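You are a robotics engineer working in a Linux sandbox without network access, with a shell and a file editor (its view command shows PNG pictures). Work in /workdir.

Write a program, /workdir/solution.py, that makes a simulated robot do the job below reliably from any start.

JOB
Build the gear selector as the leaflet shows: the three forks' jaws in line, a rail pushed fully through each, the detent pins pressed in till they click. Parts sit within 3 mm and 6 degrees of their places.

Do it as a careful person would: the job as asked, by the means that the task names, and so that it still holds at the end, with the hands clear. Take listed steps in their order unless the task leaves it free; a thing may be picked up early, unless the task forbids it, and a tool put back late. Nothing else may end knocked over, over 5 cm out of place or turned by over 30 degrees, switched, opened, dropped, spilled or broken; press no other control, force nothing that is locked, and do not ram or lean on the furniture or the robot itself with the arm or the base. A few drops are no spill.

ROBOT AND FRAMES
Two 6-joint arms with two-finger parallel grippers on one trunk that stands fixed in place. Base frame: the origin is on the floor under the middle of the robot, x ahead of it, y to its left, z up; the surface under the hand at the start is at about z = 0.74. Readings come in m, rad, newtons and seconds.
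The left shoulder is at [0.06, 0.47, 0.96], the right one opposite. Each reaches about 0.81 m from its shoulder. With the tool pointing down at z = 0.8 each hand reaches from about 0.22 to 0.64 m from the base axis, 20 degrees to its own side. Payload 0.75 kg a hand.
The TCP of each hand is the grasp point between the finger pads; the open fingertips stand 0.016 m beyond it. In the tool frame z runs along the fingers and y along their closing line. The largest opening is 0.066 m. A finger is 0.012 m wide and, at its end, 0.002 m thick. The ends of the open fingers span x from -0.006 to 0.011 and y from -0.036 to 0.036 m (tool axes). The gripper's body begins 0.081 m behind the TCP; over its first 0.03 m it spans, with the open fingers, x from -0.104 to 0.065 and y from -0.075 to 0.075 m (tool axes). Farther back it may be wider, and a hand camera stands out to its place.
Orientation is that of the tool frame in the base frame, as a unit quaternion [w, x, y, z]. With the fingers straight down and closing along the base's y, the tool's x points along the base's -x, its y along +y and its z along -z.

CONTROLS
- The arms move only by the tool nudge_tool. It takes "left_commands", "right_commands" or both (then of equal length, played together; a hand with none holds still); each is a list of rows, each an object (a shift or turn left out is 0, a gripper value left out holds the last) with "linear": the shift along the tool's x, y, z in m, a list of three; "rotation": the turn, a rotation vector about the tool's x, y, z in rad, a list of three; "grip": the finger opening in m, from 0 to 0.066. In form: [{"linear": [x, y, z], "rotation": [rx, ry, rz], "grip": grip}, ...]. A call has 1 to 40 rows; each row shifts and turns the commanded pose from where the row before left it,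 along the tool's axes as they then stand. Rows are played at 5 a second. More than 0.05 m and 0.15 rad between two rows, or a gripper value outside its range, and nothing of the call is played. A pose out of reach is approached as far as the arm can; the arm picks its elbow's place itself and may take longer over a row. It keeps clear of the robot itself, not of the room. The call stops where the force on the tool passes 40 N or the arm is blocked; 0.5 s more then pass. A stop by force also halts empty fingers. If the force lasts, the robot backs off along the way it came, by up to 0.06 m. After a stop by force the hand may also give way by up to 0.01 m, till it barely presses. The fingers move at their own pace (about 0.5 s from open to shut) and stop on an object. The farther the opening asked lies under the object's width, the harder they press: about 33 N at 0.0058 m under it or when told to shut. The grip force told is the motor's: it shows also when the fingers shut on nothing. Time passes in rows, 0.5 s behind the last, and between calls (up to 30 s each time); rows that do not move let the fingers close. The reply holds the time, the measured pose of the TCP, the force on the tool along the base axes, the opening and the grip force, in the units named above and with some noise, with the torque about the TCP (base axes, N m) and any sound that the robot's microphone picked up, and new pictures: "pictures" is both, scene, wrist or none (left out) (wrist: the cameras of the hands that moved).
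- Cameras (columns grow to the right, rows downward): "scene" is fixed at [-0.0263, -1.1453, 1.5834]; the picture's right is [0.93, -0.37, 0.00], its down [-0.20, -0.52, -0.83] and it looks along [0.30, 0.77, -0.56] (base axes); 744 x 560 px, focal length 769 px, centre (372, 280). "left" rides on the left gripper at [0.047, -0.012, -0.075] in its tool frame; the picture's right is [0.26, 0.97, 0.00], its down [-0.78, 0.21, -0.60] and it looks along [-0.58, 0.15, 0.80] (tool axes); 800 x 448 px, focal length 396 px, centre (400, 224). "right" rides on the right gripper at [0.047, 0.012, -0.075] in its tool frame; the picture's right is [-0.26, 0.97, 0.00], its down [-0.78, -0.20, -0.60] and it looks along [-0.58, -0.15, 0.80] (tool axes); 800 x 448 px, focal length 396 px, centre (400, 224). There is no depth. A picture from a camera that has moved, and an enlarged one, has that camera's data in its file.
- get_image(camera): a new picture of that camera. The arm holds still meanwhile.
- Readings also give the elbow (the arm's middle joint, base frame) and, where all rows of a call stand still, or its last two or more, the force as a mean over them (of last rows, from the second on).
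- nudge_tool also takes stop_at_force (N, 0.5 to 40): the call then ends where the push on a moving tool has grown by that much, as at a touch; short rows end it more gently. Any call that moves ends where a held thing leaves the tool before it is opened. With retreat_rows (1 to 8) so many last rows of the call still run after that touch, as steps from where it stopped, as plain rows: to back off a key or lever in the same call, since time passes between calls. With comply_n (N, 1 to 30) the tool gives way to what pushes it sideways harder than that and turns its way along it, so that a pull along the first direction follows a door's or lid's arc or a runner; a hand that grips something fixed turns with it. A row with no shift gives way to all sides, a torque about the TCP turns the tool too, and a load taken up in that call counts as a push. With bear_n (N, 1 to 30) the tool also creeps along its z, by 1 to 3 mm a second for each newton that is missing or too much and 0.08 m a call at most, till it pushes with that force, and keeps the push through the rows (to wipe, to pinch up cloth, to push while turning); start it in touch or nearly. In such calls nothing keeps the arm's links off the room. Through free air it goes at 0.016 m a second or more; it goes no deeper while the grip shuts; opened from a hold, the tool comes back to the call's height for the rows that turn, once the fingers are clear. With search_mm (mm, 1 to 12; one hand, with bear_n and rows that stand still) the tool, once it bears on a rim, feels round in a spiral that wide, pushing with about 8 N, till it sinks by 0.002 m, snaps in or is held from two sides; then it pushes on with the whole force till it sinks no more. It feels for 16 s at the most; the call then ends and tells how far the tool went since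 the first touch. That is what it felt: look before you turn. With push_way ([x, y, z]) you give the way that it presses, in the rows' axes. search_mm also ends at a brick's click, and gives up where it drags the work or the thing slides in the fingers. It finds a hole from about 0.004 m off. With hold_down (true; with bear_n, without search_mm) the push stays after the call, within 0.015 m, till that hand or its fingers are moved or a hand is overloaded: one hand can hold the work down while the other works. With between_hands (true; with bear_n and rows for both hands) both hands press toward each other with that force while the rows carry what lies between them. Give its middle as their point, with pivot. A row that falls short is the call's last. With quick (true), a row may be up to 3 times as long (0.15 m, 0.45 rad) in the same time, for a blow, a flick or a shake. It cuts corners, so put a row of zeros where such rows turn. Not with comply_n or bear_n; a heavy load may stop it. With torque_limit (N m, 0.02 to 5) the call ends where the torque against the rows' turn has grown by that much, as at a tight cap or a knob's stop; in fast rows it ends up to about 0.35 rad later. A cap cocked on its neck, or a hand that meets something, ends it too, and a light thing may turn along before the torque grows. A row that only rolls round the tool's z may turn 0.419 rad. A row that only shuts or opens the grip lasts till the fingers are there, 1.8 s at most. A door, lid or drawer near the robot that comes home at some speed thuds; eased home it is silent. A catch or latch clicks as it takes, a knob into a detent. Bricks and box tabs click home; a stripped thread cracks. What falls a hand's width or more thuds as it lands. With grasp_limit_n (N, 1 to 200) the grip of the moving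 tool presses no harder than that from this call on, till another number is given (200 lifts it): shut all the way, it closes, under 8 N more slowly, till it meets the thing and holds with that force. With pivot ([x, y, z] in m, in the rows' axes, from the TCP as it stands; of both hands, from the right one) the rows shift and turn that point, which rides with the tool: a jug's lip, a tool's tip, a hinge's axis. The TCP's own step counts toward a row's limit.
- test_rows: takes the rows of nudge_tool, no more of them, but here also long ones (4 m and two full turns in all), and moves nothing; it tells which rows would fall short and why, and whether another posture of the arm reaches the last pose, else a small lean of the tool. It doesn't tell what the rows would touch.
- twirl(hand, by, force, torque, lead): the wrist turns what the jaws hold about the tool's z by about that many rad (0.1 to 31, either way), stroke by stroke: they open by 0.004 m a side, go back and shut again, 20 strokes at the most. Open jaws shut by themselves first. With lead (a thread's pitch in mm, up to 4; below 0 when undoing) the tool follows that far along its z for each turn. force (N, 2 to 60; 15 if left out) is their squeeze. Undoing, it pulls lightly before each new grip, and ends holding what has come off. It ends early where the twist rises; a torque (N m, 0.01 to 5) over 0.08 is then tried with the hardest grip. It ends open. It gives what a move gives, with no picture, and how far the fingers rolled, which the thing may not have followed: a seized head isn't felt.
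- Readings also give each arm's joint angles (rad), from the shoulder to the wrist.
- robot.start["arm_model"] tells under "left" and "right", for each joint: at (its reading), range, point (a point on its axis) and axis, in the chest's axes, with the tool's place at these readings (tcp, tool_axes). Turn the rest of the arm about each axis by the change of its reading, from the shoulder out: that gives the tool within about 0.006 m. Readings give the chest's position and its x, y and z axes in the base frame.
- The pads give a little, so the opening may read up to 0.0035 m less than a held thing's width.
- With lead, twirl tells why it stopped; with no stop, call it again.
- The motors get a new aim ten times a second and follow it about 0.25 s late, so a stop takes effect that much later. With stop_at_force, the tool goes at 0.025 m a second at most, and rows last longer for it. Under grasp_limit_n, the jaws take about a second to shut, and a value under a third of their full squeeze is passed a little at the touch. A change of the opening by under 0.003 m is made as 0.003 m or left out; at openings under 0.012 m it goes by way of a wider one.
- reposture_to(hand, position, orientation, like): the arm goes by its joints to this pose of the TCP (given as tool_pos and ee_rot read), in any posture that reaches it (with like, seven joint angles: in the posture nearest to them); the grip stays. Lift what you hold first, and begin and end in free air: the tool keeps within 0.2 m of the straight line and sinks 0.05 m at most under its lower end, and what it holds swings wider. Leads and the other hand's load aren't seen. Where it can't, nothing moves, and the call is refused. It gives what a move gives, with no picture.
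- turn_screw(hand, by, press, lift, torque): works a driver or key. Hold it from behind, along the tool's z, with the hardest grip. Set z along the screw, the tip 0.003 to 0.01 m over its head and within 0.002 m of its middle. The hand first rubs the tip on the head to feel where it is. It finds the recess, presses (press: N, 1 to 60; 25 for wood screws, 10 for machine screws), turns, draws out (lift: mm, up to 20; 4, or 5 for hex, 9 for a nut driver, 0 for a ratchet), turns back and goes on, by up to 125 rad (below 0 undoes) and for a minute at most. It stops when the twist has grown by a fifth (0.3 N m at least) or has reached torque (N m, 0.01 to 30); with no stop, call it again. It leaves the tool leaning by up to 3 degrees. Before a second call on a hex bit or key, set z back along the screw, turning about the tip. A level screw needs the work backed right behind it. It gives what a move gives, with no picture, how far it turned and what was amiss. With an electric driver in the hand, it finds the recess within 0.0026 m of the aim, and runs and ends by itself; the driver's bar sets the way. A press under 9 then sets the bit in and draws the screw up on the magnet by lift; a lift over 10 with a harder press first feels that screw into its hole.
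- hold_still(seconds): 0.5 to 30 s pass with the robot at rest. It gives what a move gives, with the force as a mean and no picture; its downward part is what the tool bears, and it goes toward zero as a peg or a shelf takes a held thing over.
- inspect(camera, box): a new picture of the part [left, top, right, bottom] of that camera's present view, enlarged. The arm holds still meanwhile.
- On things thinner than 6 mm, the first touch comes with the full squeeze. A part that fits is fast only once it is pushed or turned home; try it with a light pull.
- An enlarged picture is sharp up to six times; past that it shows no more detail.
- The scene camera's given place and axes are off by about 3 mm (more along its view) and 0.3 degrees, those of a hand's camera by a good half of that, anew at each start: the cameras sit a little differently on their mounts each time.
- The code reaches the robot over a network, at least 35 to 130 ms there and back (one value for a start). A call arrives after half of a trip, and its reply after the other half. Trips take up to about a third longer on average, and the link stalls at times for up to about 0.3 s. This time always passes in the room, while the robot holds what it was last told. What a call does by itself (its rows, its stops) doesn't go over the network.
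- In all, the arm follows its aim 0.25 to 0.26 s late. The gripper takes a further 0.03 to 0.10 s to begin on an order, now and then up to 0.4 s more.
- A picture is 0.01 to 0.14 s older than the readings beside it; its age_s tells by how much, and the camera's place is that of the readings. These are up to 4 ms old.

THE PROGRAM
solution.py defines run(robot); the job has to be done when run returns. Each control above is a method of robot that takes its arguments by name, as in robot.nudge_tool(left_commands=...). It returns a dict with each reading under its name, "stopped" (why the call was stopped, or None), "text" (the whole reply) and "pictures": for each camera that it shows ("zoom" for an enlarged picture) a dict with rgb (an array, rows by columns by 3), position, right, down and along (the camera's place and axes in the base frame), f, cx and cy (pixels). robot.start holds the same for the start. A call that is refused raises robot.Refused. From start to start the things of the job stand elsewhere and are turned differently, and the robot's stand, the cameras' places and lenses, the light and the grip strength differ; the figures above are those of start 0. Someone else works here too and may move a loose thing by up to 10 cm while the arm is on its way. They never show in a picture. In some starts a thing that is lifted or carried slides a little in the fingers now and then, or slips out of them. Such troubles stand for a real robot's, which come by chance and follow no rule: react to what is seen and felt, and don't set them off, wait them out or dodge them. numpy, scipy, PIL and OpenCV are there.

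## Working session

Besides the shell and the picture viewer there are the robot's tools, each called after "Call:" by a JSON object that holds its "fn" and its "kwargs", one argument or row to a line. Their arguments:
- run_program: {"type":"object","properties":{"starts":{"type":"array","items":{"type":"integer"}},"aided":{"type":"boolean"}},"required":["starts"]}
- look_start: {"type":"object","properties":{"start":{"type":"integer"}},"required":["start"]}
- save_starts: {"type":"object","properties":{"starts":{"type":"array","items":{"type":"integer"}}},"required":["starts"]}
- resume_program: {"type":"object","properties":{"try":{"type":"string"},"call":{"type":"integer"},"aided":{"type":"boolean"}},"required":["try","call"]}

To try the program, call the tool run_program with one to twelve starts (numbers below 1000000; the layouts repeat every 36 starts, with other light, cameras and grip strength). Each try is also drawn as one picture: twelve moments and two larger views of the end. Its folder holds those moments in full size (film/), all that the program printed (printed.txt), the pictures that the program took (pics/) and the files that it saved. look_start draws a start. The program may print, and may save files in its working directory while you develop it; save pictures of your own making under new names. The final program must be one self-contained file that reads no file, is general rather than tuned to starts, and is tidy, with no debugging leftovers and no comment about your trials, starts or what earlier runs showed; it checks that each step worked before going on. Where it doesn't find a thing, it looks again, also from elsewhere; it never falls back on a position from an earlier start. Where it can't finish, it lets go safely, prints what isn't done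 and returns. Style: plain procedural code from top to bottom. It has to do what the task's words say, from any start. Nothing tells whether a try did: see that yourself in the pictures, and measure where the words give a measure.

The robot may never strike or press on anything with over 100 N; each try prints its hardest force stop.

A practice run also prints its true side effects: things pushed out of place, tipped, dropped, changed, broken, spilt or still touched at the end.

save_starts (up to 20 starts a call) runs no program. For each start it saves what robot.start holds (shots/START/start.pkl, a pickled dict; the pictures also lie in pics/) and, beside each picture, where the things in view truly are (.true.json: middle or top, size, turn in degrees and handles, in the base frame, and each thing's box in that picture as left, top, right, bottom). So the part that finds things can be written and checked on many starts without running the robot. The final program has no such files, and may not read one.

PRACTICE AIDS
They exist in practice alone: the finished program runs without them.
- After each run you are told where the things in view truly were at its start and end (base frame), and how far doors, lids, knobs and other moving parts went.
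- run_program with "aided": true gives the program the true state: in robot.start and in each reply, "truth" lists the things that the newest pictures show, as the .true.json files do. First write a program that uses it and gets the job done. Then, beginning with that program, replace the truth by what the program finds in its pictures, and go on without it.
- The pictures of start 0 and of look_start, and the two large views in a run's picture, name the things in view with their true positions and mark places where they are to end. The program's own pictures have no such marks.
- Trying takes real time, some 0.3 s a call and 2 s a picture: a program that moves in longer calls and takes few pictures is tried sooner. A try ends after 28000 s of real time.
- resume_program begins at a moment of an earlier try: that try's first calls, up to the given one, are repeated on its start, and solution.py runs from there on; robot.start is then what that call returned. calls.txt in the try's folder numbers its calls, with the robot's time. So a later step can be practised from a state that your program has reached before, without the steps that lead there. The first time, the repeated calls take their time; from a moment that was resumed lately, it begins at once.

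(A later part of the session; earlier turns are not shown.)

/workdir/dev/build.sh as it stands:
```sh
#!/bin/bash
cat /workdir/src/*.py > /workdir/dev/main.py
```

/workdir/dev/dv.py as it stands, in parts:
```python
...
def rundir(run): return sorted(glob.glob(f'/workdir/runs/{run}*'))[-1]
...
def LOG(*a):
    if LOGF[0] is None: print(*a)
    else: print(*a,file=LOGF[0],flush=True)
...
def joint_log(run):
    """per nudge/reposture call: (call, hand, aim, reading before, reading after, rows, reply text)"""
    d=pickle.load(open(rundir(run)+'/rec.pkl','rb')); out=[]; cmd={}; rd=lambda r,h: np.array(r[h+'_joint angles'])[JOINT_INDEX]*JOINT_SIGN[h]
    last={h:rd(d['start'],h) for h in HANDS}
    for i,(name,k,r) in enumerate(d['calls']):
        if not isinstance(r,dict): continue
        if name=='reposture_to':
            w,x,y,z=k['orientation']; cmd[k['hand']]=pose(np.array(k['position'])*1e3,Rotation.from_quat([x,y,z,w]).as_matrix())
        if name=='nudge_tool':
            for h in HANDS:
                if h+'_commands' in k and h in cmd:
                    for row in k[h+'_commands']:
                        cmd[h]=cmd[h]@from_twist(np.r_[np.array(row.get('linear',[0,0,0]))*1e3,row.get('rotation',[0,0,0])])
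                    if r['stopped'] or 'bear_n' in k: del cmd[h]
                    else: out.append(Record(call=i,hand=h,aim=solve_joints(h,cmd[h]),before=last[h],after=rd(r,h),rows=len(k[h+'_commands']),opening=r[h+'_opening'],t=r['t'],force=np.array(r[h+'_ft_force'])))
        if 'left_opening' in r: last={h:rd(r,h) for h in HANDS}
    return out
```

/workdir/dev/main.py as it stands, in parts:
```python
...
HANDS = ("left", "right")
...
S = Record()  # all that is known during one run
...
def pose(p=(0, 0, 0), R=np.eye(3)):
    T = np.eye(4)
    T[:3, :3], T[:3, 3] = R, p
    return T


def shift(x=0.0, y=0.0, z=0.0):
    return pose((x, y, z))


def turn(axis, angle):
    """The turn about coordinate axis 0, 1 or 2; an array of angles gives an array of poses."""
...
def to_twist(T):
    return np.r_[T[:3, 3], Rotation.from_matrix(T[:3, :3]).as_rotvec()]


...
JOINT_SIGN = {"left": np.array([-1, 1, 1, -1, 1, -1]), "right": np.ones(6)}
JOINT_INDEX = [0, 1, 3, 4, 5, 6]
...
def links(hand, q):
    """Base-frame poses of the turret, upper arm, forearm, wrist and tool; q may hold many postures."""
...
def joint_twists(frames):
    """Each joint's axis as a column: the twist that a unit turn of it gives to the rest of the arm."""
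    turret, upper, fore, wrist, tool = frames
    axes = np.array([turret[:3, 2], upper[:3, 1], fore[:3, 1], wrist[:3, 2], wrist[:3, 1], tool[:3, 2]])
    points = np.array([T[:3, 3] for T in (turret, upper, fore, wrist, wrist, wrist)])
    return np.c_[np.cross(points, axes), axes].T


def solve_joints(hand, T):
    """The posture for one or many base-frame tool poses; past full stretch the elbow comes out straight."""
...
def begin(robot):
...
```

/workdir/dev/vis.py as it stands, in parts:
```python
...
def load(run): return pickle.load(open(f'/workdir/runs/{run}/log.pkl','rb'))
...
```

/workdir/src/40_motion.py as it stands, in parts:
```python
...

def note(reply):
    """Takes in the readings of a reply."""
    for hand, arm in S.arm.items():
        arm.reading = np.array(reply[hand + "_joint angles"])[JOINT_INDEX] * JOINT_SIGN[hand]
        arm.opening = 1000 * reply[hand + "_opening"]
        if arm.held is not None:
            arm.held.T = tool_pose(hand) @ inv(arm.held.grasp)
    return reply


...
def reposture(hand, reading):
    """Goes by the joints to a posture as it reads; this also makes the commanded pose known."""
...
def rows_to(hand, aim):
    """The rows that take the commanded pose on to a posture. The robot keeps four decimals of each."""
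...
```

```bash
cd /workdir; cat runs/016_start4/log.txt
```

```text
nudge [   3.0    3.0   -3.0    3.0    3.0    3.0]
1 t 5.9 [  -1.0    2.0   13.0   -8.0   -3.0    0.0] [   1.8   -4.5    4.1   13.2    5.9   -0.0]
2 t 7.0 [  -2.0   -0.0   15.0   -2.0   -5.0   -2.0] [   2.2   -3.9    3.8    7.6    6.4    1.7]
3 t 8.0 [  -3.0    3.0   11.0   -1.0    1.0   -1.0] [   2.0   -4.1    3.9    9.3   10.9    4.0]
4 t 9.0 [  -3.0    0.0   14.0   -4.0   -2.0   -1.0] [   1.9   -4.6    3.4   10.2    7.0    2.7]
5 t 10.1 [  -1.0    0.0   15.0   -7.0   -5.0    2.0] [   1.9   -4.4    3.8   11.5    4.3    2.7]
6 t 11.1 [   0.0    1.0   16.0  -10.0   -6.0    6.0] [   1.9   -4.8    4.6   14.4    4.0    4.8]
7 t 12.1 [  -1.0    5.0   12.0   -1.0   -2.0    3.0] [   2.2   -3.6    5.1    9.5   11.1    6.9]
8 t 13.2 [  -3.0    2.0   15.0   -4.0   -5.0    1.0] [   1.5   -4.8    4.5   10.5    6.6    5.5]
9 t 14.2 [  -4.0    2.0   15.0   -5.0   -5.0    0.0] [   1.1   -5.3    4.4   11.4    5.8    5.1]
10 t 15.3 [  -2.0    8.0    9.0   -5.0    4.0   -1.0] [   1.8   -4.9    5.5   15.8   14.1    2.3]
11 t 16.3 [  -3.0    5.0   12.0    3.0    1.0   -2.0] [   2.4   -4.0    5.0    8.1   14.8    5.7]
12 t 17.4 [  -4.0    2.0   13.0   -0.0   -2.0   -4.0] [   1.5   -4.4    3.9    7.9    8.9    3.0]
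13 t 18.4 [  -2.0    2.0   15.0   -3.0   -5.0   -1.0] [   1.7   -4.4    4.6    9.8    7.1    3.3]
14 t 19.4 [  -3.0    5.0    9.0   -5.0    5.0   -1.0] [   1.5   -5.0    4.2   14.8   12.0    2.8]
15 t 20.5 [  -1.0    5.0   10.0   -8.0    2.0    1.0] [   1.5   -4.8    4.6   16.1    9.3    1.9]
16 t 21.5 [  -2.0    2.0   13.0    0.0   -1.0    0.0] [   2.1   -3.9    4.1    8.4   10.2    5.3]
nudge [   0.0    0.0    0.0    0.0    0.0    1.5]
1 t 24.3 [  -5.0    3.0   12.0   -1.0    0.0   -7.5] [   1.7   -4.9    4.0    9.5   10.5   -0.5]
2 t 25.4 [  -5.0    5.0   12.0   -1.0    0.0   -9.0] [   1.7   -5.1    4.9   10.6   12.1   -1.7]
3 t 26.4 [  -5.0    5.0   10.0   -1.0    0.0  -10.5] [   1.2   -4.6    4.3    9.5   10.5   -3.5]
4 t 27.4 [  -3.0    5.0   10.0   -1.0    1.0    0.0] [   1.9   -4.0    4.5    9.9   11.8    5.1]
5 t 28.4 [  -3.0    5.0    9.0   -1.0    1.0   -1.5] [   1.7   -3.8    4.2    9.3   11.0    3.4]
6 t 29.4 [  -3.0    5.0    9.0   -1.0    1.0   -3.0] [   1.7   -3.8    4.2    9.3   11.0    1.9]
7 t 30.5 [  -3.0    5.0    9.0   -1.0    1.0   -4.5] [   1.6   -3.8    4.2    9.3   11.0    0.4]
8 t 31.5 [  -3.0    5.0    7.0   -1.0    1.0   -6.0] [   1.1   -3.4    3.7    8.2    9.4   -1.5]
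9 t 32.5 [  -3.0    6.0    7.0   -1.0    1.0   -7.5] [   1.2   -3.5    4.1    8.8   10.2   -2.8]
10 t 33.5 [  -3.0    6.0    7.0   -1.0    1.0    0.0] [   1.1   -3.5    4.1    8.9   10.1    4.7]
11 t 34.6 [  -3.0    6.0    7.0   -1.0    1.0   -1.5] [   1.1   -3.5    4.1    8.9   10.1    3.2]
12 t 35.6 [  -3.0    6.0    7.0   -1.0    1.0   -3.0] [   1.1   -3.5    4.1    8.9   10.1    1.7]
13 t 36.6 [  -3.0    6.0    7.0   -1.0    1.0   -4.5] [   1.1   -3.5    4.1    8.9   10.1    0.2]
14 t 37.6 [  -3.0    6.0    7.0   -1.0    1.0   -6.0] [   1.1   -3.5    4.1    8.9   10.1   -1.3]
15 t 38.7 [  -3.0    6.0    7.0   -1.0    1.0   -7.5] [   1.1   -3.5    4.1    8.9   10.1   -2.8]
16 t 39.7 [  -3.0    6.0    7.0   -1.0    3.0   -2.0] [   1.5   -3.7    4.1    9.9   11.8    2.7]
nudge [   1.0    0.0    0.0    0.0    0.0    0.0]
1 t 42.5 [  -2.0    5.0    9.0   -8.0    3.0   -3.0] [   1.7   -4.8    4.3   15.6   10.1   -2.3]
2 t 43.6 [  -2.0    5.0    7.0   -8.0    3.0   -1.0] [   1.2   -4.3    3.8   14.5    8.5   -0.6]
3 t 44.6 [  -3.0    6.0    7.0   -8.0    3.0   -1.0] [   1.0   -4.7    4.1   15.1    9.0    0.5]
4 t 45.6 [  -2.0    6.0    7.0   -8.0    3.0    1.0] [   1.2   -4.4    4.2   15.0    9.3    1.6]
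5 t 46.7 [  -3.0    6.0    7.0   -8.0    3.0    3.0] [   1.0   -4.7    4.1   15.1    9.0    4.5]
6 t 47.7 [  -2.0    6.0    5.0   -8.0    3.0    4.0] [   0.7   -4.0    3.7   13.9    7.6    4.2]
7 t 48.7 [   0.0    6.0    5.0   -6.0    3.0    6.0] [   1.4   -3.0    3.8   12.2    9.0    5.2]
8 t 49.8 [  -1.0    6.0    5.0   -6.0    3.0    6.0] [   1.1   -3.3    3.7   12.3    8.8    6.2]
9 t 50.8 [  -2.0    6.0    5.0   -6.0    1.0    1.0] [   0.5   -3.5    3.7   11.4    6.8    2.1]
10 t 51.8 [  -3.0    6.0    5.0   -6.0    1.0    1.0] [   0.3   -3.8    3.6   11.5    6.5    3.1]
11 t 52.9 [   0.0    8.0    5.0   -6.0    1.0    3.0] [   1.1   -3.0    4.6   12.3    8.9    2.5]
12 t 53.9 [  -1.0    8.0    5.0   -6.0    1.0    3.0] [   0.8   -3.3    4.6   12.4    8.7    3.5]
13 t 54.9 [  -2.0    8.0    5.0   -6.0    1.0    3.0] [   0.6   -3.7    4.5   12.5    8.4    4.5]
14 t 56.0 [  -3.0    8.0    5.0   -6.0    1.0    3.0] [   0.3   -4.0    4.4   12.6    8.1    5.4]
15 t 57.0 [  -4.0    8.0    5.0   -3.0    1.0   -1.0] [   0.3   -3.9    4.4   10.4    9.1    3.7]
16 t 58.0 [  -3.0    8.0    5.0   -3.0    1.0   -1.0] [   0.6   -3.5    4.4   10.3    9.4    2.8]
nudge [   0.0    0.0   -1.5    0.0    0.0    0.0]
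1 t 60.8 [  -3.0    3.0   13.5   -8.0    0.0    3.0] [   2.0   -5.6    4.5   15.6    9.2    5.1]
2 t 61.9 [  -1.0    5.0    8.0   -8.0    5.0    4.0] [   2.1   -4.4    4.1   15.9   11.3    3.6]
3 t 62.9 [  -1.0    6.0    7.5   -8.0    5.0    4.0] [   2.0   -4.4    4.4   16.2   11.7    3.7]
4 t 63.9 [  -1.0    6.0    9.0    1.0    1.0    1.0] [   2.4   -2.9    4.8    8.0   13.3    5.1]
5 t 64.9 [  -1.0    6.0   10.5    1.0    1.0    1.0] [   2.8   -3.3    5.2    8.9   14.5    5.3]
6 t 65.9 [  -1.0    6.0   11.0    1.0    1.0    1.0] [   2.9   -3.4    5.3    9.1   14.9    5.4]
7 t 67.0 [  -1.0    6.0   12.5    1.0    1.0    1.0] [   3.3   -3.7    5.7   10.0   16.1    5.7]
8 t 68.0 [  -1.0    6.0   12.0    1.0    1.0    1.0] [   3.2   -3.6    5.6    9.7   15.7    5.6]
9 t 69.0 [  -1.0    6.0    9.5    1.0    5.0    1.0] [   3.2   -3.4    4.9   10.2   17.2    5.2]
10 t 70.0 [  -1.0    6.0   10.0    1.0    5.0    1.0] [   3.4   -3.6    5.0   10.5   17.6    5.2]
11 t 71.0 [  -1.0    8.0    9.5    1.0    5.0    1.0] [   3.3   -3.7    5.7   11.3   18.8    5.5]
12 t 72.1 [  -1.0    8.0   11.0    1.0   -2.0    1.0] [   2.5   -3.3    6.2    8.8   13.9    5.8]
13 t 73.1 [  -1.0    8.0   12.5    1.0   -2.0    1.0] [   2.8   -3.7    6.5    9.6   15.1    6.0]
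14 t 74.1 [  -1.0    8.0   14.0    1.0   -2.0    1.0] [   3.2   -4.0    6.9   10.5   16.3    6.3]
15 t 75.1 [  -1.0    8.0   13.5    1.0   -2.0    1.0] [   3.1   -3.9    6.8   10.2   15.9    6.2]
16 t 76.2 [  -1.0    8.0   13.0    1.0   -2.0    1.0] [   3.0   -3.8    6.7    9.9   15.5    6.1]
repo [   3.0    3.0   -3.0    3.0    3.0    3.0]
1 t 78.8 [  -1.0    2.0   15.0   -9.0   -3.0    1.0] [   2.3   -5.1    4.7   15.1    7.1    0.9]
2 t 79.7 [  -4.0   -0.0   16.0   -2.0   -3.0   -2.0] [   2.2   -5.0    3.9    9.4    8.4    3.8]
3 t 80.5 [  -2.0    1.0   14.0   -5.0   -2.0    1.0] [   2.2   -4.6    3.9   11.5    7.7    3.4]
4 t 81.3 [  -1.0    0.0   17.0   -8.0   -5.0    1.0] [   2.3   -5.0    4.4   13.4    5.6    1.5]
5 t 82.1 [  -2.0    4.0   10.0   -7.0    2.0    3.0] [   1.7   -4.7    4.1   14.5    9.3    4.5]
6 t 83.0 [  -4.0    2.0   13.0   -2.0   -1.0    2.0] [   1.7   -4.8    3.9    9.9    9.1    7.9]
7 t 83.8 [  -5.0    3.0   14.0   -3.0   -2.0   -3.0] [   1.4   -5.5    4.5   11.3    9.1    3.8]
8 t 84.6 [  -3.0    2.0   13.0   -6.0   -3.0    1.0] [   1.2   -4.9    4.0   11.9    5.8    4.2]
9 t 85.4 [  -2.0    0.0   16.0   -9.0   -6.0    2.0] [   1.4   -5.2    4.0   13.3    2.9    3.2]
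10 t 86.2 [  -3.0    3.0   14.0    2.0    1.0   -5.0] [   2.8   -4.4    4.7    8.9   14.4    2.2]
11 t 87.1 [  -3.0    1.0   14.0   -1.0    0.0   -1.0] [   2.3   -4.6    3.8    9.6   10.5    4.6]
12 t 87.9 [  -2.0    0.0   15.0   -6.0   -3.0    0.0] [   1.8   -4.9    3.8   11.9    5.9    2.5]
13 t 88.7 [   0.0   -1.0   18.0   -9.0   -6.0    2.0] [   2.2   -5.0    4.3   13.8    4.0    1.8]
14 t 89.5 [   0.0   -2.0   18.0   -8.0   -6.0    3.0] [   2.3   -4.8    3.9   12.5    3.6    3.1]
15 t 90.3 [  -1.0   -0.0   17.0   -4.0   -5.0    1.0] [   2.3   -4.6    4.4   10.6    6.8    4.0]
16 t 91.2 [  -2.0   -1.0   18.0   -7.0   -8.0    2.0] [   1.4   -5.2    4.1   11.4    2.4    4.8]
repo [   0.0    0.0    0.0    0.0    0.0    1.5]
1 t 93.8 [  -5.0    1.0   17.0   -1.0   -4.0   -5.5] [   2.2   -5.4    4.5    9.3    9.4    2.0]
2 t 94.6 [  -5.0    3.0   12.0   -1.0    0.0   -6.0] [   1.7   -4.9    4.0    9.5   10.4    1.0]
3 t 95.4 [  -5.0    5.0   12.0   -1.0    0.0   -7.5] [   1.7   -5.1    4.9   10.6   12.1   -0.2]
4 t 96.2 [  -5.0    5.0   12.0   -1.0    0.0   -9.0] [   1.7   -5.1    4.9   10.6   12.1   -1.7]
5 t 97.1 [  -5.0    5.0   10.0   -1.0    0.0  -10.5] [   1.2   -4.6    4.3    9.6   10.4   -3.5]
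6 t 97.9 [  -3.0    5.0   10.0   -1.0    1.0   -1.0] [   1.9   -4.1    4.5    9.9   11.8    4.1]
7 t 98.7 [  -3.0    5.0   10.0   -1.0    1.0   -0.5] [   1.9   -4.1    4.5    9.9   11.8    4.6]
8 t 99.5 [  -3.0    5.0    9.0   -1.0    1.0   -2.0] [   1.6   -3.8    4.2    9.4   11.0    2.9]
9 t 100.4 [  -3.0    5.0    9.0   -1.0    1.0   -3.5] [   1.6   -3.8    4.2    9.4   11.0    1.4]
10 t 101.2 [  -3.0    5.0    9.0   -1.0    1.0   -5.0] [   1.6   -3.8    4.2    9.4   10.9   -0.1]
11 t 102.1 [  -3.0    5.0    7.0   -1.0    1.0   -6.5] [   1.1   -3.4    3.7    8.3    9.3   -2.0]
12 t 102.9 [  -3.0    6.0    7.0   -1.0    1.0   -8.0] [   1.1   -3.5    4.1    8.8   10.1   -3.3]
13 t 103.7 [  -3.0    6.0    7.0   -1.0    1.0   -2.5] [   1.1   -3.5    4.1    8.9   10.1    2.2]
14 t 104.5 [  -3.0    6.0    7.0   -1.0    1.0   -4.0] [   1.1   -3.5    4.1    8.9   10.1    0.7]
15 t 105.4 [  -3.0    6.0    7.0   -1.0    1.0   -5.5] [   1.1   -3.5    4.1    8.9   10.1   -0.8]
16 t 106.2 [  -3.0    6.0    5.0   -1.0    1.0   -7.0] [   0.6   -3.0    3.6    7.8    8.5   -2.6]
repo [   1.0    0.0    0.0    0.0    0.0    0.0]
1 t 108.8 [  -2.0    3.0   12.0   -8.0    1.0   -3.0] [   2.1   -5.0    4.2   15.1    9.2   -2.1]
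2 t 109.7 [  -3.0    3.0   12.0   -6.0    1.0   -3.0] [   2.0   -5.1    4.2   13.7    9.8   -0.2]
3 t 110.5 [  -3.0    3.0   12.0   -6.0    1.0    1.0] [   2.0   -5.1    4.2   13.7    9.8    3.8]
4 t 111.3 [  -4.0    3.0   10.0   -6.0    1.0    1.0] [   1.2   -4.9    3.6   12.7    7.8    4.4]
5 t 112.1 [  -1.0    3.0   10.0   -6.0    1.0    3.0] [   2.0   -3.9    3.8   12.4    8.7    3.5]
6 t 113.0 [  -2.0    5.0    9.0   -6.0    1.0    4.0] [   1.5   -4.3    4.3   13.1    9.2    5.6]
7 t 113.8 [  -1.0    5.0    9.0   -6.0    1.0    4.0] [   1.8   -3.9    4.3   13.0    9.5    4.7]
8 t 114.6 [  -2.0    5.0    9.0   -6.0    1.0    6.0] [   1.5   -4.3    4.3   13.1    9.2    7.6]
9 t 115.4 [  -2.0    6.0    7.0   -5.0    5.0    1.0] [   1.8   -4.1    4.2   13.6   12.3    2.9]
10 t 116.2 [  -3.0    6.0    7.0   -5.0    5.0    1.0] [   1.6   -4.5    4.1   13.8   12.1    3.9]
11 t 117.1 [  -4.0    6.0    7.0   -5.0    5.0    1.0] [   1.3   -4.8    4.0   13.9   11.8    4.8]
12 t 117.9 [  -1.0    6.0    7.0   -5.0    5.0    1.0] [   2.1   -3.8    4.2   13.5   12.6    2.0]
13 t 118.7 [  -2.0    6.0    5.0   -5.0    5.0    1.0] [   1.3   -3.7    3.7   12.6   10.7    2.6]
14 t 119.5 [  -1.0    6.0    5.0   -5.0    5.0    3.0] [   1.6   -3.4    3.7   12.5   11.0    3.6]
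15 t 120.3 [  -2.0    6.0    5.0   -5.0    5.0    3.0] [   1.3   -3.7    3.7   12.6   10.7    4.6]
16 t 121.2 [  -2.0    6.0    5.0   -5.0    5.0   -1.0] [   1.3   -3.7    3.7   12.5   10.7    0.6]
repo [   0.0    0.0   -1.5    0.0    0.0    0.0]
1 t 123.8 [  -5.0    3.0   15.5    1.0   -2.0   -4.0] [   2.4   -5.1    4.9    8.9   12.4    4.5]
2 t 124.7 [  -5.0    5.0   13.0    1.0    0.0   -4.0] [   2.2   -5.0    5.1    9.6   13.8    4.4]
3 t 125.5 [  -5.0    5.0    9.5    1.0    3.0   -4.0] [   1.8   -4.5    4.2    9.1   13.5    3.8]
4 t 126.3 [  -5.0    5.0   11.0    1.0    3.0   -4.0] [   2.2   -4.8    4.6    9.9   14.8    4.1]
5 t 127.2 [  -5.0    5.0   12.5    1.0    3.0   -3.0] [   2.6   -5.2    5.0   10.8   16.0    5.3]
6 t 128.0 [  -5.0    5.0   12.0    1.0    3.0   -3.0] [   2.4   -5.0    4.9   10.5   15.6    5.2]
7 t 128.8 [  -3.0    5.0   13.5    1.0    3.0   -3.0] [   3.4   -4.7    5.4   11.1   17.3    3.6]
8 t 129.6 [  -3.0    5.0   12.0    1.0    3.0   -1.0] [   3.0   -4.4    5.0   10.3   16.1    5.3]
9 t 130.5 [  -3.0    6.0    9.5    1.0    5.0    1.0] [   2.7   -4.1    4.8   10.5   16.6    7.1]
10 t 131.3 [  -3.0    6.0   11.0    1.0    5.0    1.0] [   3.1   -4.5    5.2   11.3   17.8    7.3]
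11 t 132.2 [  -3.0    6.0   11.5    1.0    5.0    1.0] [   3.2   -4.6    5.3   11.6   18.3    7.4]
12 t 133.0 [  -3.0    6.0    9.0    1.0    5.0    1.0] [   2.6   -4.0    4.6   10.2   16.2    7.0]
13 t 133.9 [  -3.0    6.0   10.5    1.0    5.0    1.0] [   3.0   -4.3    5.0   11.0   17.4    7.2]
14 t 134.7 [  -3.0    6.0   10.0    1.0    5.0    1.0] [   2.8   -4.2    4.9   10.8   17.0    7.1]
15 t 135.5 [  -3.0    6.0   11.5    1.0    0.0    1.0] [   2.3   -4.1    5.3    9.2   13.9    7.4]
16 t 136.4 [  -3.0    6.0   13.0    1.0    0.0    1.0] [   2.7   -4.4    5.7   10.0   15.1    7.7]
```

```bash
cd /workdir; cat > dev/t29.py <<'E'
from dv import *
d=pickle.load(open(rundir(sys.argv[1])+'/rec.pkl','rb')); h='right'
np.set_printoptions(formatter={'float':lambda x:'%6.2f'%x})
q0=np.array([0.6,0.1,1.7,0.2,1.1,0.5])
for i,(n,k,r) in enumerate(d['calls'][int(sys.argv[2]):int(sys.argv[3])]):
    q=np.array(r[h+'_joint angles'])[JOINT_INDEX]; fr=links(h,q); p=fr[-1][:3,3]/1e3
    F=np.array(r[h+'_ft_force']); Tq=np.array(r[h+'_torque']); tw=joint_twists(fr); tw[:3]/=1e3
    tau=np.r_[F,Tq+np.cross(p,F)]@tw
    print(i,n[:5],np.round((q-q0)*1e3).astype(int),'tau',tau,'pos',r[h+'_tool_pos'])
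print(d['calls'][30][2]['text']); print(d['calls'][100][2]['text'])
E
python dev/t29.py 016 19 73
```

```text
0 repos [-57 -20  54 -52 -51 -62] tau [ -0.52   0.12  -2.20   0.03  -1.45   0.07] pos [0.4104, -0.2291, 0.9854]
1 repos [-7  3 14 -3  0 -6] tau [  0.28   0.50   2.70  -0.21   1.54  -0.02] pos [0.3943, -0.2025, 0.9883]
2 nudge [-5  3 12 -1  0 -6] tau [  0.18   0.49   2.15  -0.25   1.13  -0.10] pos [0.3938, -0.2016, 0.988]
3 nudge [-5  5 12 -1  0 -6] tau [ -0.37   0.13   2.06  -0.44   1.23  -0.09] pos [0.3939, -0.2014, 0.9882]
4 nudge [-5  5 10 -1  0 -6] tau [  0.22   0.40   2.14  -0.19   1.19  -0.07] pos [0.394, -0.2012, 0.9884]
5 nudge [-3  5 10 -1  1  6] tau [ -0.20   0.38   2.08  -0.34   1.12  -0.04] pos [0.394, -0.2012, 0.9885]
6 nudge [-3  5  9 -1  1  6] tau [ -0.07   0.54   2.17  -0.24   1.14  -0.00] pos [0.3941, -0.201, 0.9887]
7 nudge [-3  5  9 -1  1  6] tau [  0.48   0.05   1.12   0.06   0.72  -0.03] pos [0.3942, -0.2009, 0.9888]
8 nudge [-3  5  9 -1  1  6] tau [ -0.00  -0.19   0.99  -0.09   0.70   0.01] pos [0.3942, -0.2008, 0.9889]
9 nudge [-3  5  7 -1  1  6] tau [  0.27  -0.01   1.17  -0.02   0.77  -0.02] pos [0.3943, -0.2007, 0.9889]
10 nudge [-3  6  7 -1  1  6] tau [ -0.19   0.22   1.17  -0.26   0.65  -0.03] pos [0.3942, -0.2004, 0.989]
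11 nudge [-3  6  7 -1  1 15] tau [ -0.10  -0.06   0.29  -0.11   0.17  -0.04] pos [0.3942, -0.2004, 0.989]
12 nudge [-3  6  7 -1  1 15] tau [  0.03  -0.15   0.53  -0.05   0.43  -0.01] pos [0.3942, -0.2003, 0.9889]
13 nudge [-3  6  7 -1  1 15] tau [ -0.16  -0.13   0.13  -0.12   0.13  -0.04] pos [0.3941, -0.2003, 0.9889]
14 nudge [-3  6  7 -1  1 15] tau [  0.09  -0.14   0.36  -0.02   0.31  -0.02] pos [0.3941, -0.2002, 0.9888]
15 nudge [-3  6  7 -1  1 15] tau [  0.02  -0.01   0.64  -0.07   0.42  -0.01] pos [0.3941, -0.2002, 0.9887]
16 nudge [-3  6  7 -1  1 15] tau [  0.16   0.04   0.58  -0.05   0.37  -0.05] pos [0.3941, -0.2001, 0.9887]
17 nudge [-3  6  7 -1  3 22] tau [  0.33   0.07   1.12  -0.05   0.73  -0.06] pos [0.3941, -0.2001, 0.9887]
18 repos [-55 -23  58 -55 -55 -60] tau [ -0.08  -0.43  -2.80   0.21  -1.58   0.03] pos [0.4097, -0.2291, 0.9846]
19 repos [ -3   1  14 -10  -2  -4] tau [  0.25   1.14   3.00  -0.21   1.45   0.00] pos [0.3941, -0.2022, 0.9883]
20 nudge [-1  5  9 -8  3 -3] tau [  0.35   0.83   2.79  -0.19   1.45  -0.04] pos [0.3939, -0.2012, 0.9886]
21 nudge [ 0  5  7 -8  3 -1] tau [ -0.07  -0.03   1.86  -0.25   1.24  -0.01] pos [0.3935, -0.2005, 0.9888]
22 nudge [ 0  6  7 -8  3 -1] tau [  0.12   0.45   1.66  -0.15   0.93  -0.03] pos [0.3936, -0.2003, 0.9889]
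23 nudge [ 2  6  7 -8  3  1] tau [ -0.19  -0.40   0.48  -0.15   0.48  -0.04] pos [0.3933, -0.1998, 0.9888]
24 nudge [ 2  6  7 -8  3  3] tau [ -0.49   0.05   0.67  -0.31   0.44  -0.04] pos [0.393, -0.1993, 0.9888]
25 nudge [ 4  6  5 -8  3  4] tau [ -0.10  -0.05   0.73  -0.14   0.54  -0.02] pos [0.3927, -0.1986, 0.9888]
26 nudge [ 7  6  5 -6  3  6] tau [ -0.29  -0.25   0.45  -0.17   0.46  -0.01] pos [0.3923, -0.1981, 0.9888]
27 nudge [ 7  6  5 -6  3  6] tau [  0.29  -0.06   1.29   0.02   0.94   0.01] pos [0.392, -0.1976, 0.9888]
28 nudge [ 7  6  5 -6  1  1] tau [  0.03  -0.09   0.49  -0.13   0.35  -0.02] pos [0.3922, -0.1972, 0.9888]
29 nudge [ 7  6  5 -6  1  1] tau [ -0.06  -0.41   0.38  -0.11   0.34  -0.02] pos [0.3922, -0.197, 0.9888]
30 nudge [11  8  5 -6  1  3] tau [  0.04   0.33   1.03  -0.13   0.49  -0.03] pos [0.3915, -0.1962, 0.9887]
31 nudge [11  8  5 -6  1  3] tau [  0.01  -0.13   0.53  -0.08   0.37  -0.00] pos [0.3915, -0.1961, 0.9886]
32 nudge [11  8  5 -6  1  3] tau [ -0.33  -0.24  -0.54  -0.11  -0.29  -0.02] pos [0.3914, -0.196, 0.9886]
33 nudge [11  8  5 -6  1  3] tau [ -0.16  -0.45  -0.25  -0.11   0.01  -0.05] pos [0.3913, -0.196, 0.9884]
34 nudge [11  8  5 -3  1 -1] tau [ -0.08  -0.16   0.67  -0.19   0.37  -0.04] pos [0.391, -0.1953, 0.9884]
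35 nudge [13  8  5 -3  1 -1] tau [  0.42  -0.22   0.56   0.12   0.38   0.03] pos [0.3909, -0.1952, 0.9884]
36 repos [-55 -21  58 -59 -55 -53] tau [ -0.05  -0.11  -2.71   0.22  -1.67   0.04] pos [0.4103, -0.2291, 0.9848]
37 repos [ -3   1  14 -10  -2   1] tau [  0.62   1.14   3.08  -0.10   1.49  -0.03] pos [0.3942, -0.2025, 0.988]
38 nudge [-3  3 12 -8  0  3] tau [ -0.22   0.78   2.48  -0.39   1.20  -0.05] pos [0.3941, -0.2015, 0.9883]
39 nudge [-1  5  5 -8  5  4] tau [  0.32   0.74   2.69  -0.17   1.39  -0.04] pos [0.3945, -0.2003, 0.9896]
40 nudge [-1  6  3 -8  5  4] tau [  0.04   0.89   2.55  -0.30   1.25  -0.05] pos [0.3946, -0.2001, 0.9899]
41 nudge [-1  6  3  1  1  1] tau [  0.16  -0.25   0.97  -0.10   0.94  -0.03] pos [0.3945, -0.1987, 0.9903]
42 nudge [-1  6  3  1  1  1] tau [  0.44   0.14   1.29  -0.01   0.88  -0.04] pos [0.3946, -0.1987, 0.9903]
43 nudge [-1  6  2  1  1  1] tau [  0.19  -0.39   0.58  -0.01   0.61  -0.02] pos [0.3948, -0.1986, 0.9904]
44 nudge [-1  6  2  1  1  1] tau [  0.98   0.38   1.80   0.19   1.02   0.01] pos [0.3949, -0.1986, 0.9906]
45 nudge [-1  6  0  1  1  1] tau [  0.40   0.67   2.41  -0.07   1.25   0.01] pos [0.3952, -0.1985, 0.9907]
46 nudge [-1  6 -4  1  5  1] tau [  0.50   0.40   1.44   0.03   0.87  -0.00] pos [0.3955, -0.198, 0.9918]
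47 nudge [-1  6 -5  1  5  1] tau [  0.25   0.47   2.58  -0.11   1.54   0.01] pos [0.3958, -0.1976, 0.9925]
48 nudge [-1  8 -7  1  5  1] tau [  0.24   0.44   2.17  -0.12   1.21  -0.01] pos [0.396, -0.1975, 0.9927]
49 nudge [-1  8 -7  1 -2  1] tau [  0.17  -0.24   0.27   0.09   0.39   0.01] pos [0.3974, -0.1968, 0.9932]
50 nudge [-1  8 -7  1 -2  1] tau [  0.15   0.47   1.01   0.01   0.45   0.03] pos [0.3974, -0.1967, 0.9933]
51 nudge [-1  8 -7  1 -2  1] tau [ -0.05   0.83   2.06  -0.17   0.99   0.03] pos [0.3976, -0.1966, 0.9935]
52 nudge [-1  8 -9  1 -2  1] tau [ -0.03   0.93   2.69  -0.23   1.34   0.00] pos [0.3979, -0.1966, 0.9936]
53 nudge [ -1   8 -11   1  -2   1] tau [  0.40   1.03   2.68  -0.04   1.28   0.02] pos [0.3979, -0.1964, 0.9942]
t: 33.5
left_tool_pos: [0.2209, 0.5577, 1.0687]
left_ee_rot: [0.278, -0.235, 0.929, 0.071]
left_ft_force: [2.3, 0.1, 0.3]
left_torque: [0.0, 0.06, -0.04]
left_opening: 0.0661
left_gripper_force: 0.0
left_joint angles: [-0.499, -0.997, 0.0, 2.356, 0.0, 1.201, -0.003]
left_elbow: [-0.133, 0.3651, 1.173]
right_tool_pos: [0.3942, -0.2004, 0.989]
right_ee_rot: [0.047, -0.006, 0.989, 0.138]
right_ft_force: [-0.8, -1.0, -0.1]
right_torque: [0.02, -0.07, 0.02]
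right_opening: 0.0661
right_gripper_force: 0.2
right_joint angles: [0.597, 0.106, 0.0, 1.707, 0.199, 1.101, 0.515]
right_elbow: [0.1349, -0.4191, 1.2519]
right joints allow a turn about the tool's z of: [2.443, -3.491]
chest position: [0.0001, 0.0001, 0.9598]
chest axes: [[1.0, 0.0, 0.0], [0.0, 1.0, 0.0], [0.0, 0.0, 1.0]]
t: 99.5
left_tool_pos: [0.2205, 0.5574, 1.0694]
left_ee_rot: [0.279, -0.235, 0.928, 0.071]
left_ft_force: [0.7, -0.1, 1.2]
left_torque: [-0.03, 0.04, 0.03]
left_opening: 0.0661
left_gripper_force: 0.0
left_joint angles: [-0.499, -1.0, 0.0, 2.356, -0.002, 1.201, -0.002]
left_elbow: [-0.1341, 0.3649, 1.172]
right_tool_pos: [0.3939, -0.2006, 0.9887]
right_ee_rot: [0.047, -0.008, 0.989, 0.138]
right_ft_force: [-4.7, -3.9, -1.8]
right_torque: [0.05, -0.14, -0.03]
right_opening: 0.0661
right_gripper_force: 0.0
right_joint angles: [0.597, 0.105, 0.0, 1.709, 0.199, 1.101, 0.51]
right_elbow: [0.1349, -0.419, 1.2519]
chest position: [0.0001, 0.0001, 0.9598]
chest axes: [[1.0, 0.0, 0.0], [0.0, 1.0, 0.0], [0.0, 0.0, 1.0]]
```

```bash
cd /workdir; python - <<'E'
import sys; sys.path.insert(0,'dev')
from dv import *
d=pickle.load(open(rundir('015_start16')+'/rec.pkl','rb'))
for n,k,r in d['calls'][20:60]:
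    if n=='get_image' and k['camera']!='scene':
        print({a:b for a,b in r['pictures'][k['camera']].items() if a!='rgb'}); print(r.keys()); print(r['text']); break
print({a:b for a,b in d['calls'][30][2].items() if a not in('text','pictures')})
print(d['start']['arm_model']['right'])
# consistency of my kinematics with the readings
for h in HANDS:
    E=[]
    for n,k,r in d['calls']:
        if isinstance(r,dict) and h+'_tool_pos' in r:
            q=np.array(r[h+'_joint angles'])[JOINT_INDEX]*JOINT_SIGN[h]; fr=links(h,q)
            E.append(np.r_[np.array(r[h+'_tool_pos'])*1e3-fr[-1][:3,3],np.array(r[h+'_elbow'])*1e3-fr[2][:3,3],np.array(r['chest position'])*1e3])
    E=np.array(E); print(h,E.mean(0),E.std(0))
E
```

```text
{'position': array([ 0.42, -0.32,  1.01]), 'right': array([-0.97, -0.22, -0.11]), 'down': array([-0.23,  0.68,  0.7 ]), 'along': array([-0.07,  0.7 , -0.71]), 'f': 395.6, 'cx': 400.0, 'cy': 224.0, 'age_s': 0.025}
dict_keys(['stopped', 'text', 'taken', 'pictures'])
taken
{'stopped': None, '2.26 times; it has an f, cx and cy of its own': ''}
{'at': [0.90879, 0.30543, 0.0, 1.30708, 0.00052, 1.54078, 0.9067], 'range': [[-3.05433, 3.05433], [-1.81514, 1.22173], [0.0, 0.0], [0.03491, 3.10669], [-3.05433, 3.05433], [-1.8326, 2.19911], [-3.05433, 3.05433]], 'point': [[0.06, -0.47, -0.048], [0.06, -0.47, 0.0], [0.06, -0.47, 0.0], [0.1504, -0.354, 0.2682], [0.2732, -0.1964, 0.2599], [0.3346, -0.1176, 0.2557], [0.3338, -0.1186, 0.1509]], 'axis': [[0.0, 0.0, 1.0], [-0.7888, 0.6147, 0.0], [0.0, 0.0, 0.0], [-0.7888, 0.6147, 0.0], [0.6142, 0.7881, -0.0417], [-0.7888, 0.6147, 0.0005], [-0.0076, -0.009, -0.9999]], 'slides': [False, False, False, False, False, False, False], 'tcp': [0.3332, -0.1194, 0.0559], 'tool_axes': [[-1.0, -0.0012, 0.0068], [-0.0013, 1.0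, -0.009], [-0.0068, -0.009, -0.9999]]}
left [ -0.11   0.04   0.03  -0.03   0.05   0.1   -0.1    0.   960.  ] [0.27 0.25 0.36 0.36 0.29 0.36 0.03 0.02 0.  ]
right [ -0.03  -0.     0.09  -0.02  -0.03   0.05  -0.1    0.   960.  ] [0.26 0.26 0.31 0.35 0.37 0.31 0.03 0.02 0.  ]
```

```bash
cd /workdir; cat > dev/t30.py <<'E'
from dv import *
def fused(r,h,res=False):
    q=np.array(r[h+'_joint angles'])[JOINT_INDEX]*JOINT_SIGN[h]; fr=links(h,q); tw=joint_twists(fr)
    w,x,y,z=r[h+'_ee_rot']
    tcp,elb=fr[-1][:3,3],fr[2][:3,3]
    Jt=tw[:3]+np.cross(tw[3:].T,tcp).T; Je=(tw[:3]+np.cross(tw[3:].T,elb).T)*[1,1,0,0,0,0]
    miss=np.r_[np.array(r[h+'_tool_pos'])*1e3-tcp,np.array(r[h+'_elbow'])*1e3-elb,(Rotation.from_quat([x,y,z,w])*Rotation.from_matrix(fr[-1][:3,:3]).inv()).as_rotvec(),np.zeros(6)]
    J=np.r_[Jt,Je,tw[3:],np.eye(6)]; W=np.r_[[10]*6,[1600]*9]
    dq=np.linalg.lstsq(J*W[:,None],miss*W,rcond=None)[0]
    return (miss-J@dq)*np.r_[[1]*6,[1e3]*9] if res else q+dq
if __name__=='__main__':
    d=pickle.load(open(rundir('015_start16')+'/rec.pkl','rb'))
    for h in HANDS:
        E=np.array([fused(r,h,True) for n,k,r in d['calls'] if isinstance(r,dict) and h+'_tool_pos' in r]); print(h,E.mean(0),'\n',E.std(0))
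E
python dev/t30.py
```

```text
left [-0.02  0.    0.   -0.03  0.02  0.03  0.11 -0.15  0.21  0.01  0.04 -0.14  0.15 -0.1   0.23] 
 [0.1  0.13 0.08 0.25 0.24 0.25 0.8  0.69 0.55 0.59 0.75 0.65 0.55 0.49 0.41]
right [-0.04 -0.02  0.01 -0.01  0.02  0.02  0.12 -0.29 -0.16 -0.05  0.06  0.05 -0.1  -0.01 -0.26] 
 [0.1  0.09 0.09 0.26 0.24 0.24 0.73 0.73 0.57 0.69 0.77 0.6  0.62 0.55 0.51]
```

```bash
cd /workdir; python - <<'E'
import re
s=open('src/40_motion.py').read()
s=s.replace('''def note(reply):
    """Takes in the readings of a reply."""
    for hand, arm in S.arm.items():
        arm.reading = np.array(reply[hand + "_joint angles"])[JOINT_INDEX] * JOINT_SIGN[hand]
''','''def read_joints(reply, hand):
    """The joint readings, which come in coarse steps, refined by the tool's and the elbow's."""
    q = np.array(reply[hand + "_joint angles"])[JOINT_INDEX] * JOINT_SIGN[hand]
    frames = links(hand, q)
    twists, tool, elbow = joint_twists(frames), frames[-1][:3, 3], frames[2][:3, 3]
    turned = Rotation.from_quat(np.roll(reply[hand + "_ee_rot"], -1)) * Rotation.from_matrix(frames[-1][:3, :3]).inv()
    miss = np.r_[1000 * np.array(reply[hand + "_tool_pos"]) - tool, 1000 * np.array(reply[hand + "_elbow"]) - elbow,
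                 turned.as_rotvec(), np.zeros(6)]
    slopes = np.r_[twists[:3] + np.cross(twists[3:].T, tool).T, (twists[:3] + np.cross(twists[3:].T, elbow).T) * (1, 1, 0, 0, 0, 0),
                   twists[3:], np.eye(6)]
    weights = np.repeat([10, 3, 1200, 1600, 1600], 3)
    return q + np.linalg.lstsq(slopes * weights[:, None], miss * weights, rcond=None)[0]


def note(reply):
    """Takes in the readings of a reply."""
    for hand, arm in S.arm.items():
        arm.reading = read_joints(reply, hand)
''')
open('src/40_motion.py','w').write(s)
s=open('dev/dv.py').read()
s=s.replace("rd=lambda r,h: np.array(r[h+'_joint angles'])[JOINT_INDEX]*JOINT_SIGN[h]","rd=read_joints")
open('dev/dv.py','w').write(s)
E
dev/build.sh
cat > dev/x6.py <<'E'
from dv import *
def body(robot):
    begin(robot); hand='right'; arm=S.arm[hand]
    np.set_printoptions(precision=1,formatter={'float':lambda x:'%6.1f'%x})
    reposture('left',np.array([0.5,-1.0,2.35,0,1.2,0]))
    q0=np.array([0.6,0.1,1.7,0.2,1.1,0.5]); T0=links(hand,q0)[-1]
    def show(tag,aim):
        T=links(hand,arm.reading)[-1]; C=links(hand,aim)[-1]
        LOG('%2d'%tag,(arm.reading-aim)*1e3,(T-C)[:3,3],to_twist(T@inv(T0))[3:]*1e3,to_twist(C@inv(T0))[3:]*1e3)
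    d=np.array([1,1,-1,1,1,1])*1e-3
    def about(axis,a): return pose(T0[:3,3])@turn(axis,a)@pose(-T0[:3,3])@T0
    tests=[('down',lambda k: shift(z=-k*1.0)@T0,0),('y',lambda k: shift(y=k*0.5)@T0,0),('rx',lambda k: about(0,k*2e-3),0),('ry',lambda k: about(1,k*2e-3),0),('rz',lambda k: about(2,k*2e-3),0),
       ('rx wiggle',lambda k: about(0,k*2e-3),1),('waist wiggle',lambda k: links(hand,q0+[k*1e-3,0,0,0,0,0])[-1],1)]
    for name,f,w in tests:
        reposture(hand,q0-60*d); reposture(hand,q0); LOG(name)
        for k in range(1,21):
            aim=solve_joints(hand,f(k)); rows=[]
            if w: rows=rows_to(hand,aim-[0,0,0,0,0,0.03])
            r=note(robot.nudge_tool(right_commands=rows+rows_to(hand,aim)+[{}]))
            show(k,aim)
E
```

```text
(no output)
```

Call:
{"fn": "run_program", "kwargs": {
  "starts": [4]
}}

```text
start 4: the program ran to its end; ended at 168 s after 155 calls; force stops 0; side effects: none; picture: runs/017_start4/film.png
truly, at the start (base frame, m): cranked fork middle [0.505, 0.176, 0.799], turned 0.0 degrees; straight fork middle [0.422, 0.275, 0.795], turned -45.0 degrees; cranked fork middle [0.565, 0.176, 0.799], turned 0.0 degrees; shift rail middle [0.538, -0.146, 0.749], turned -95.0 degrees; shift rail middle [0.404, -0.327, 0.747], turned -113.0 degrees; shift rail middle [0.604, -0.049, 0.747], turned -82.0 degrees; detent pin middle [0.305, 0.135, 0.749], turned 137.0 degrees; detent pin middle [0.652, 0.19, 0.749], turned -91.0 degrees; detent pin middle [0.277, 0.236, 0.749], turned -44.0 degrees
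truly, at the end (base frame, m): cranked fork middle [0.505, 0.176, 0.799], turned 0.0 degrees; straight fork middle [0.422, 0.275, 0.795], turned -45.0 degrees; cranked fork middle [0.565, 0.176, 0.799], turned 0.0 degrees; shift rail middle [0.538, -0.146, 0.749], turned -95.0 degrees; shift rail middle [0.404, -0.327, 0.747], turned -113.0 degrees; shift rail middle [0.604, -0.049, 0.747], turned -82.0 degrees; detent pin middle [0.652, 0.19, 0.749], turned -91.0 degrees; leaflet middle [0.786, -0.16, 0.873], turned -103.0 degrees
```

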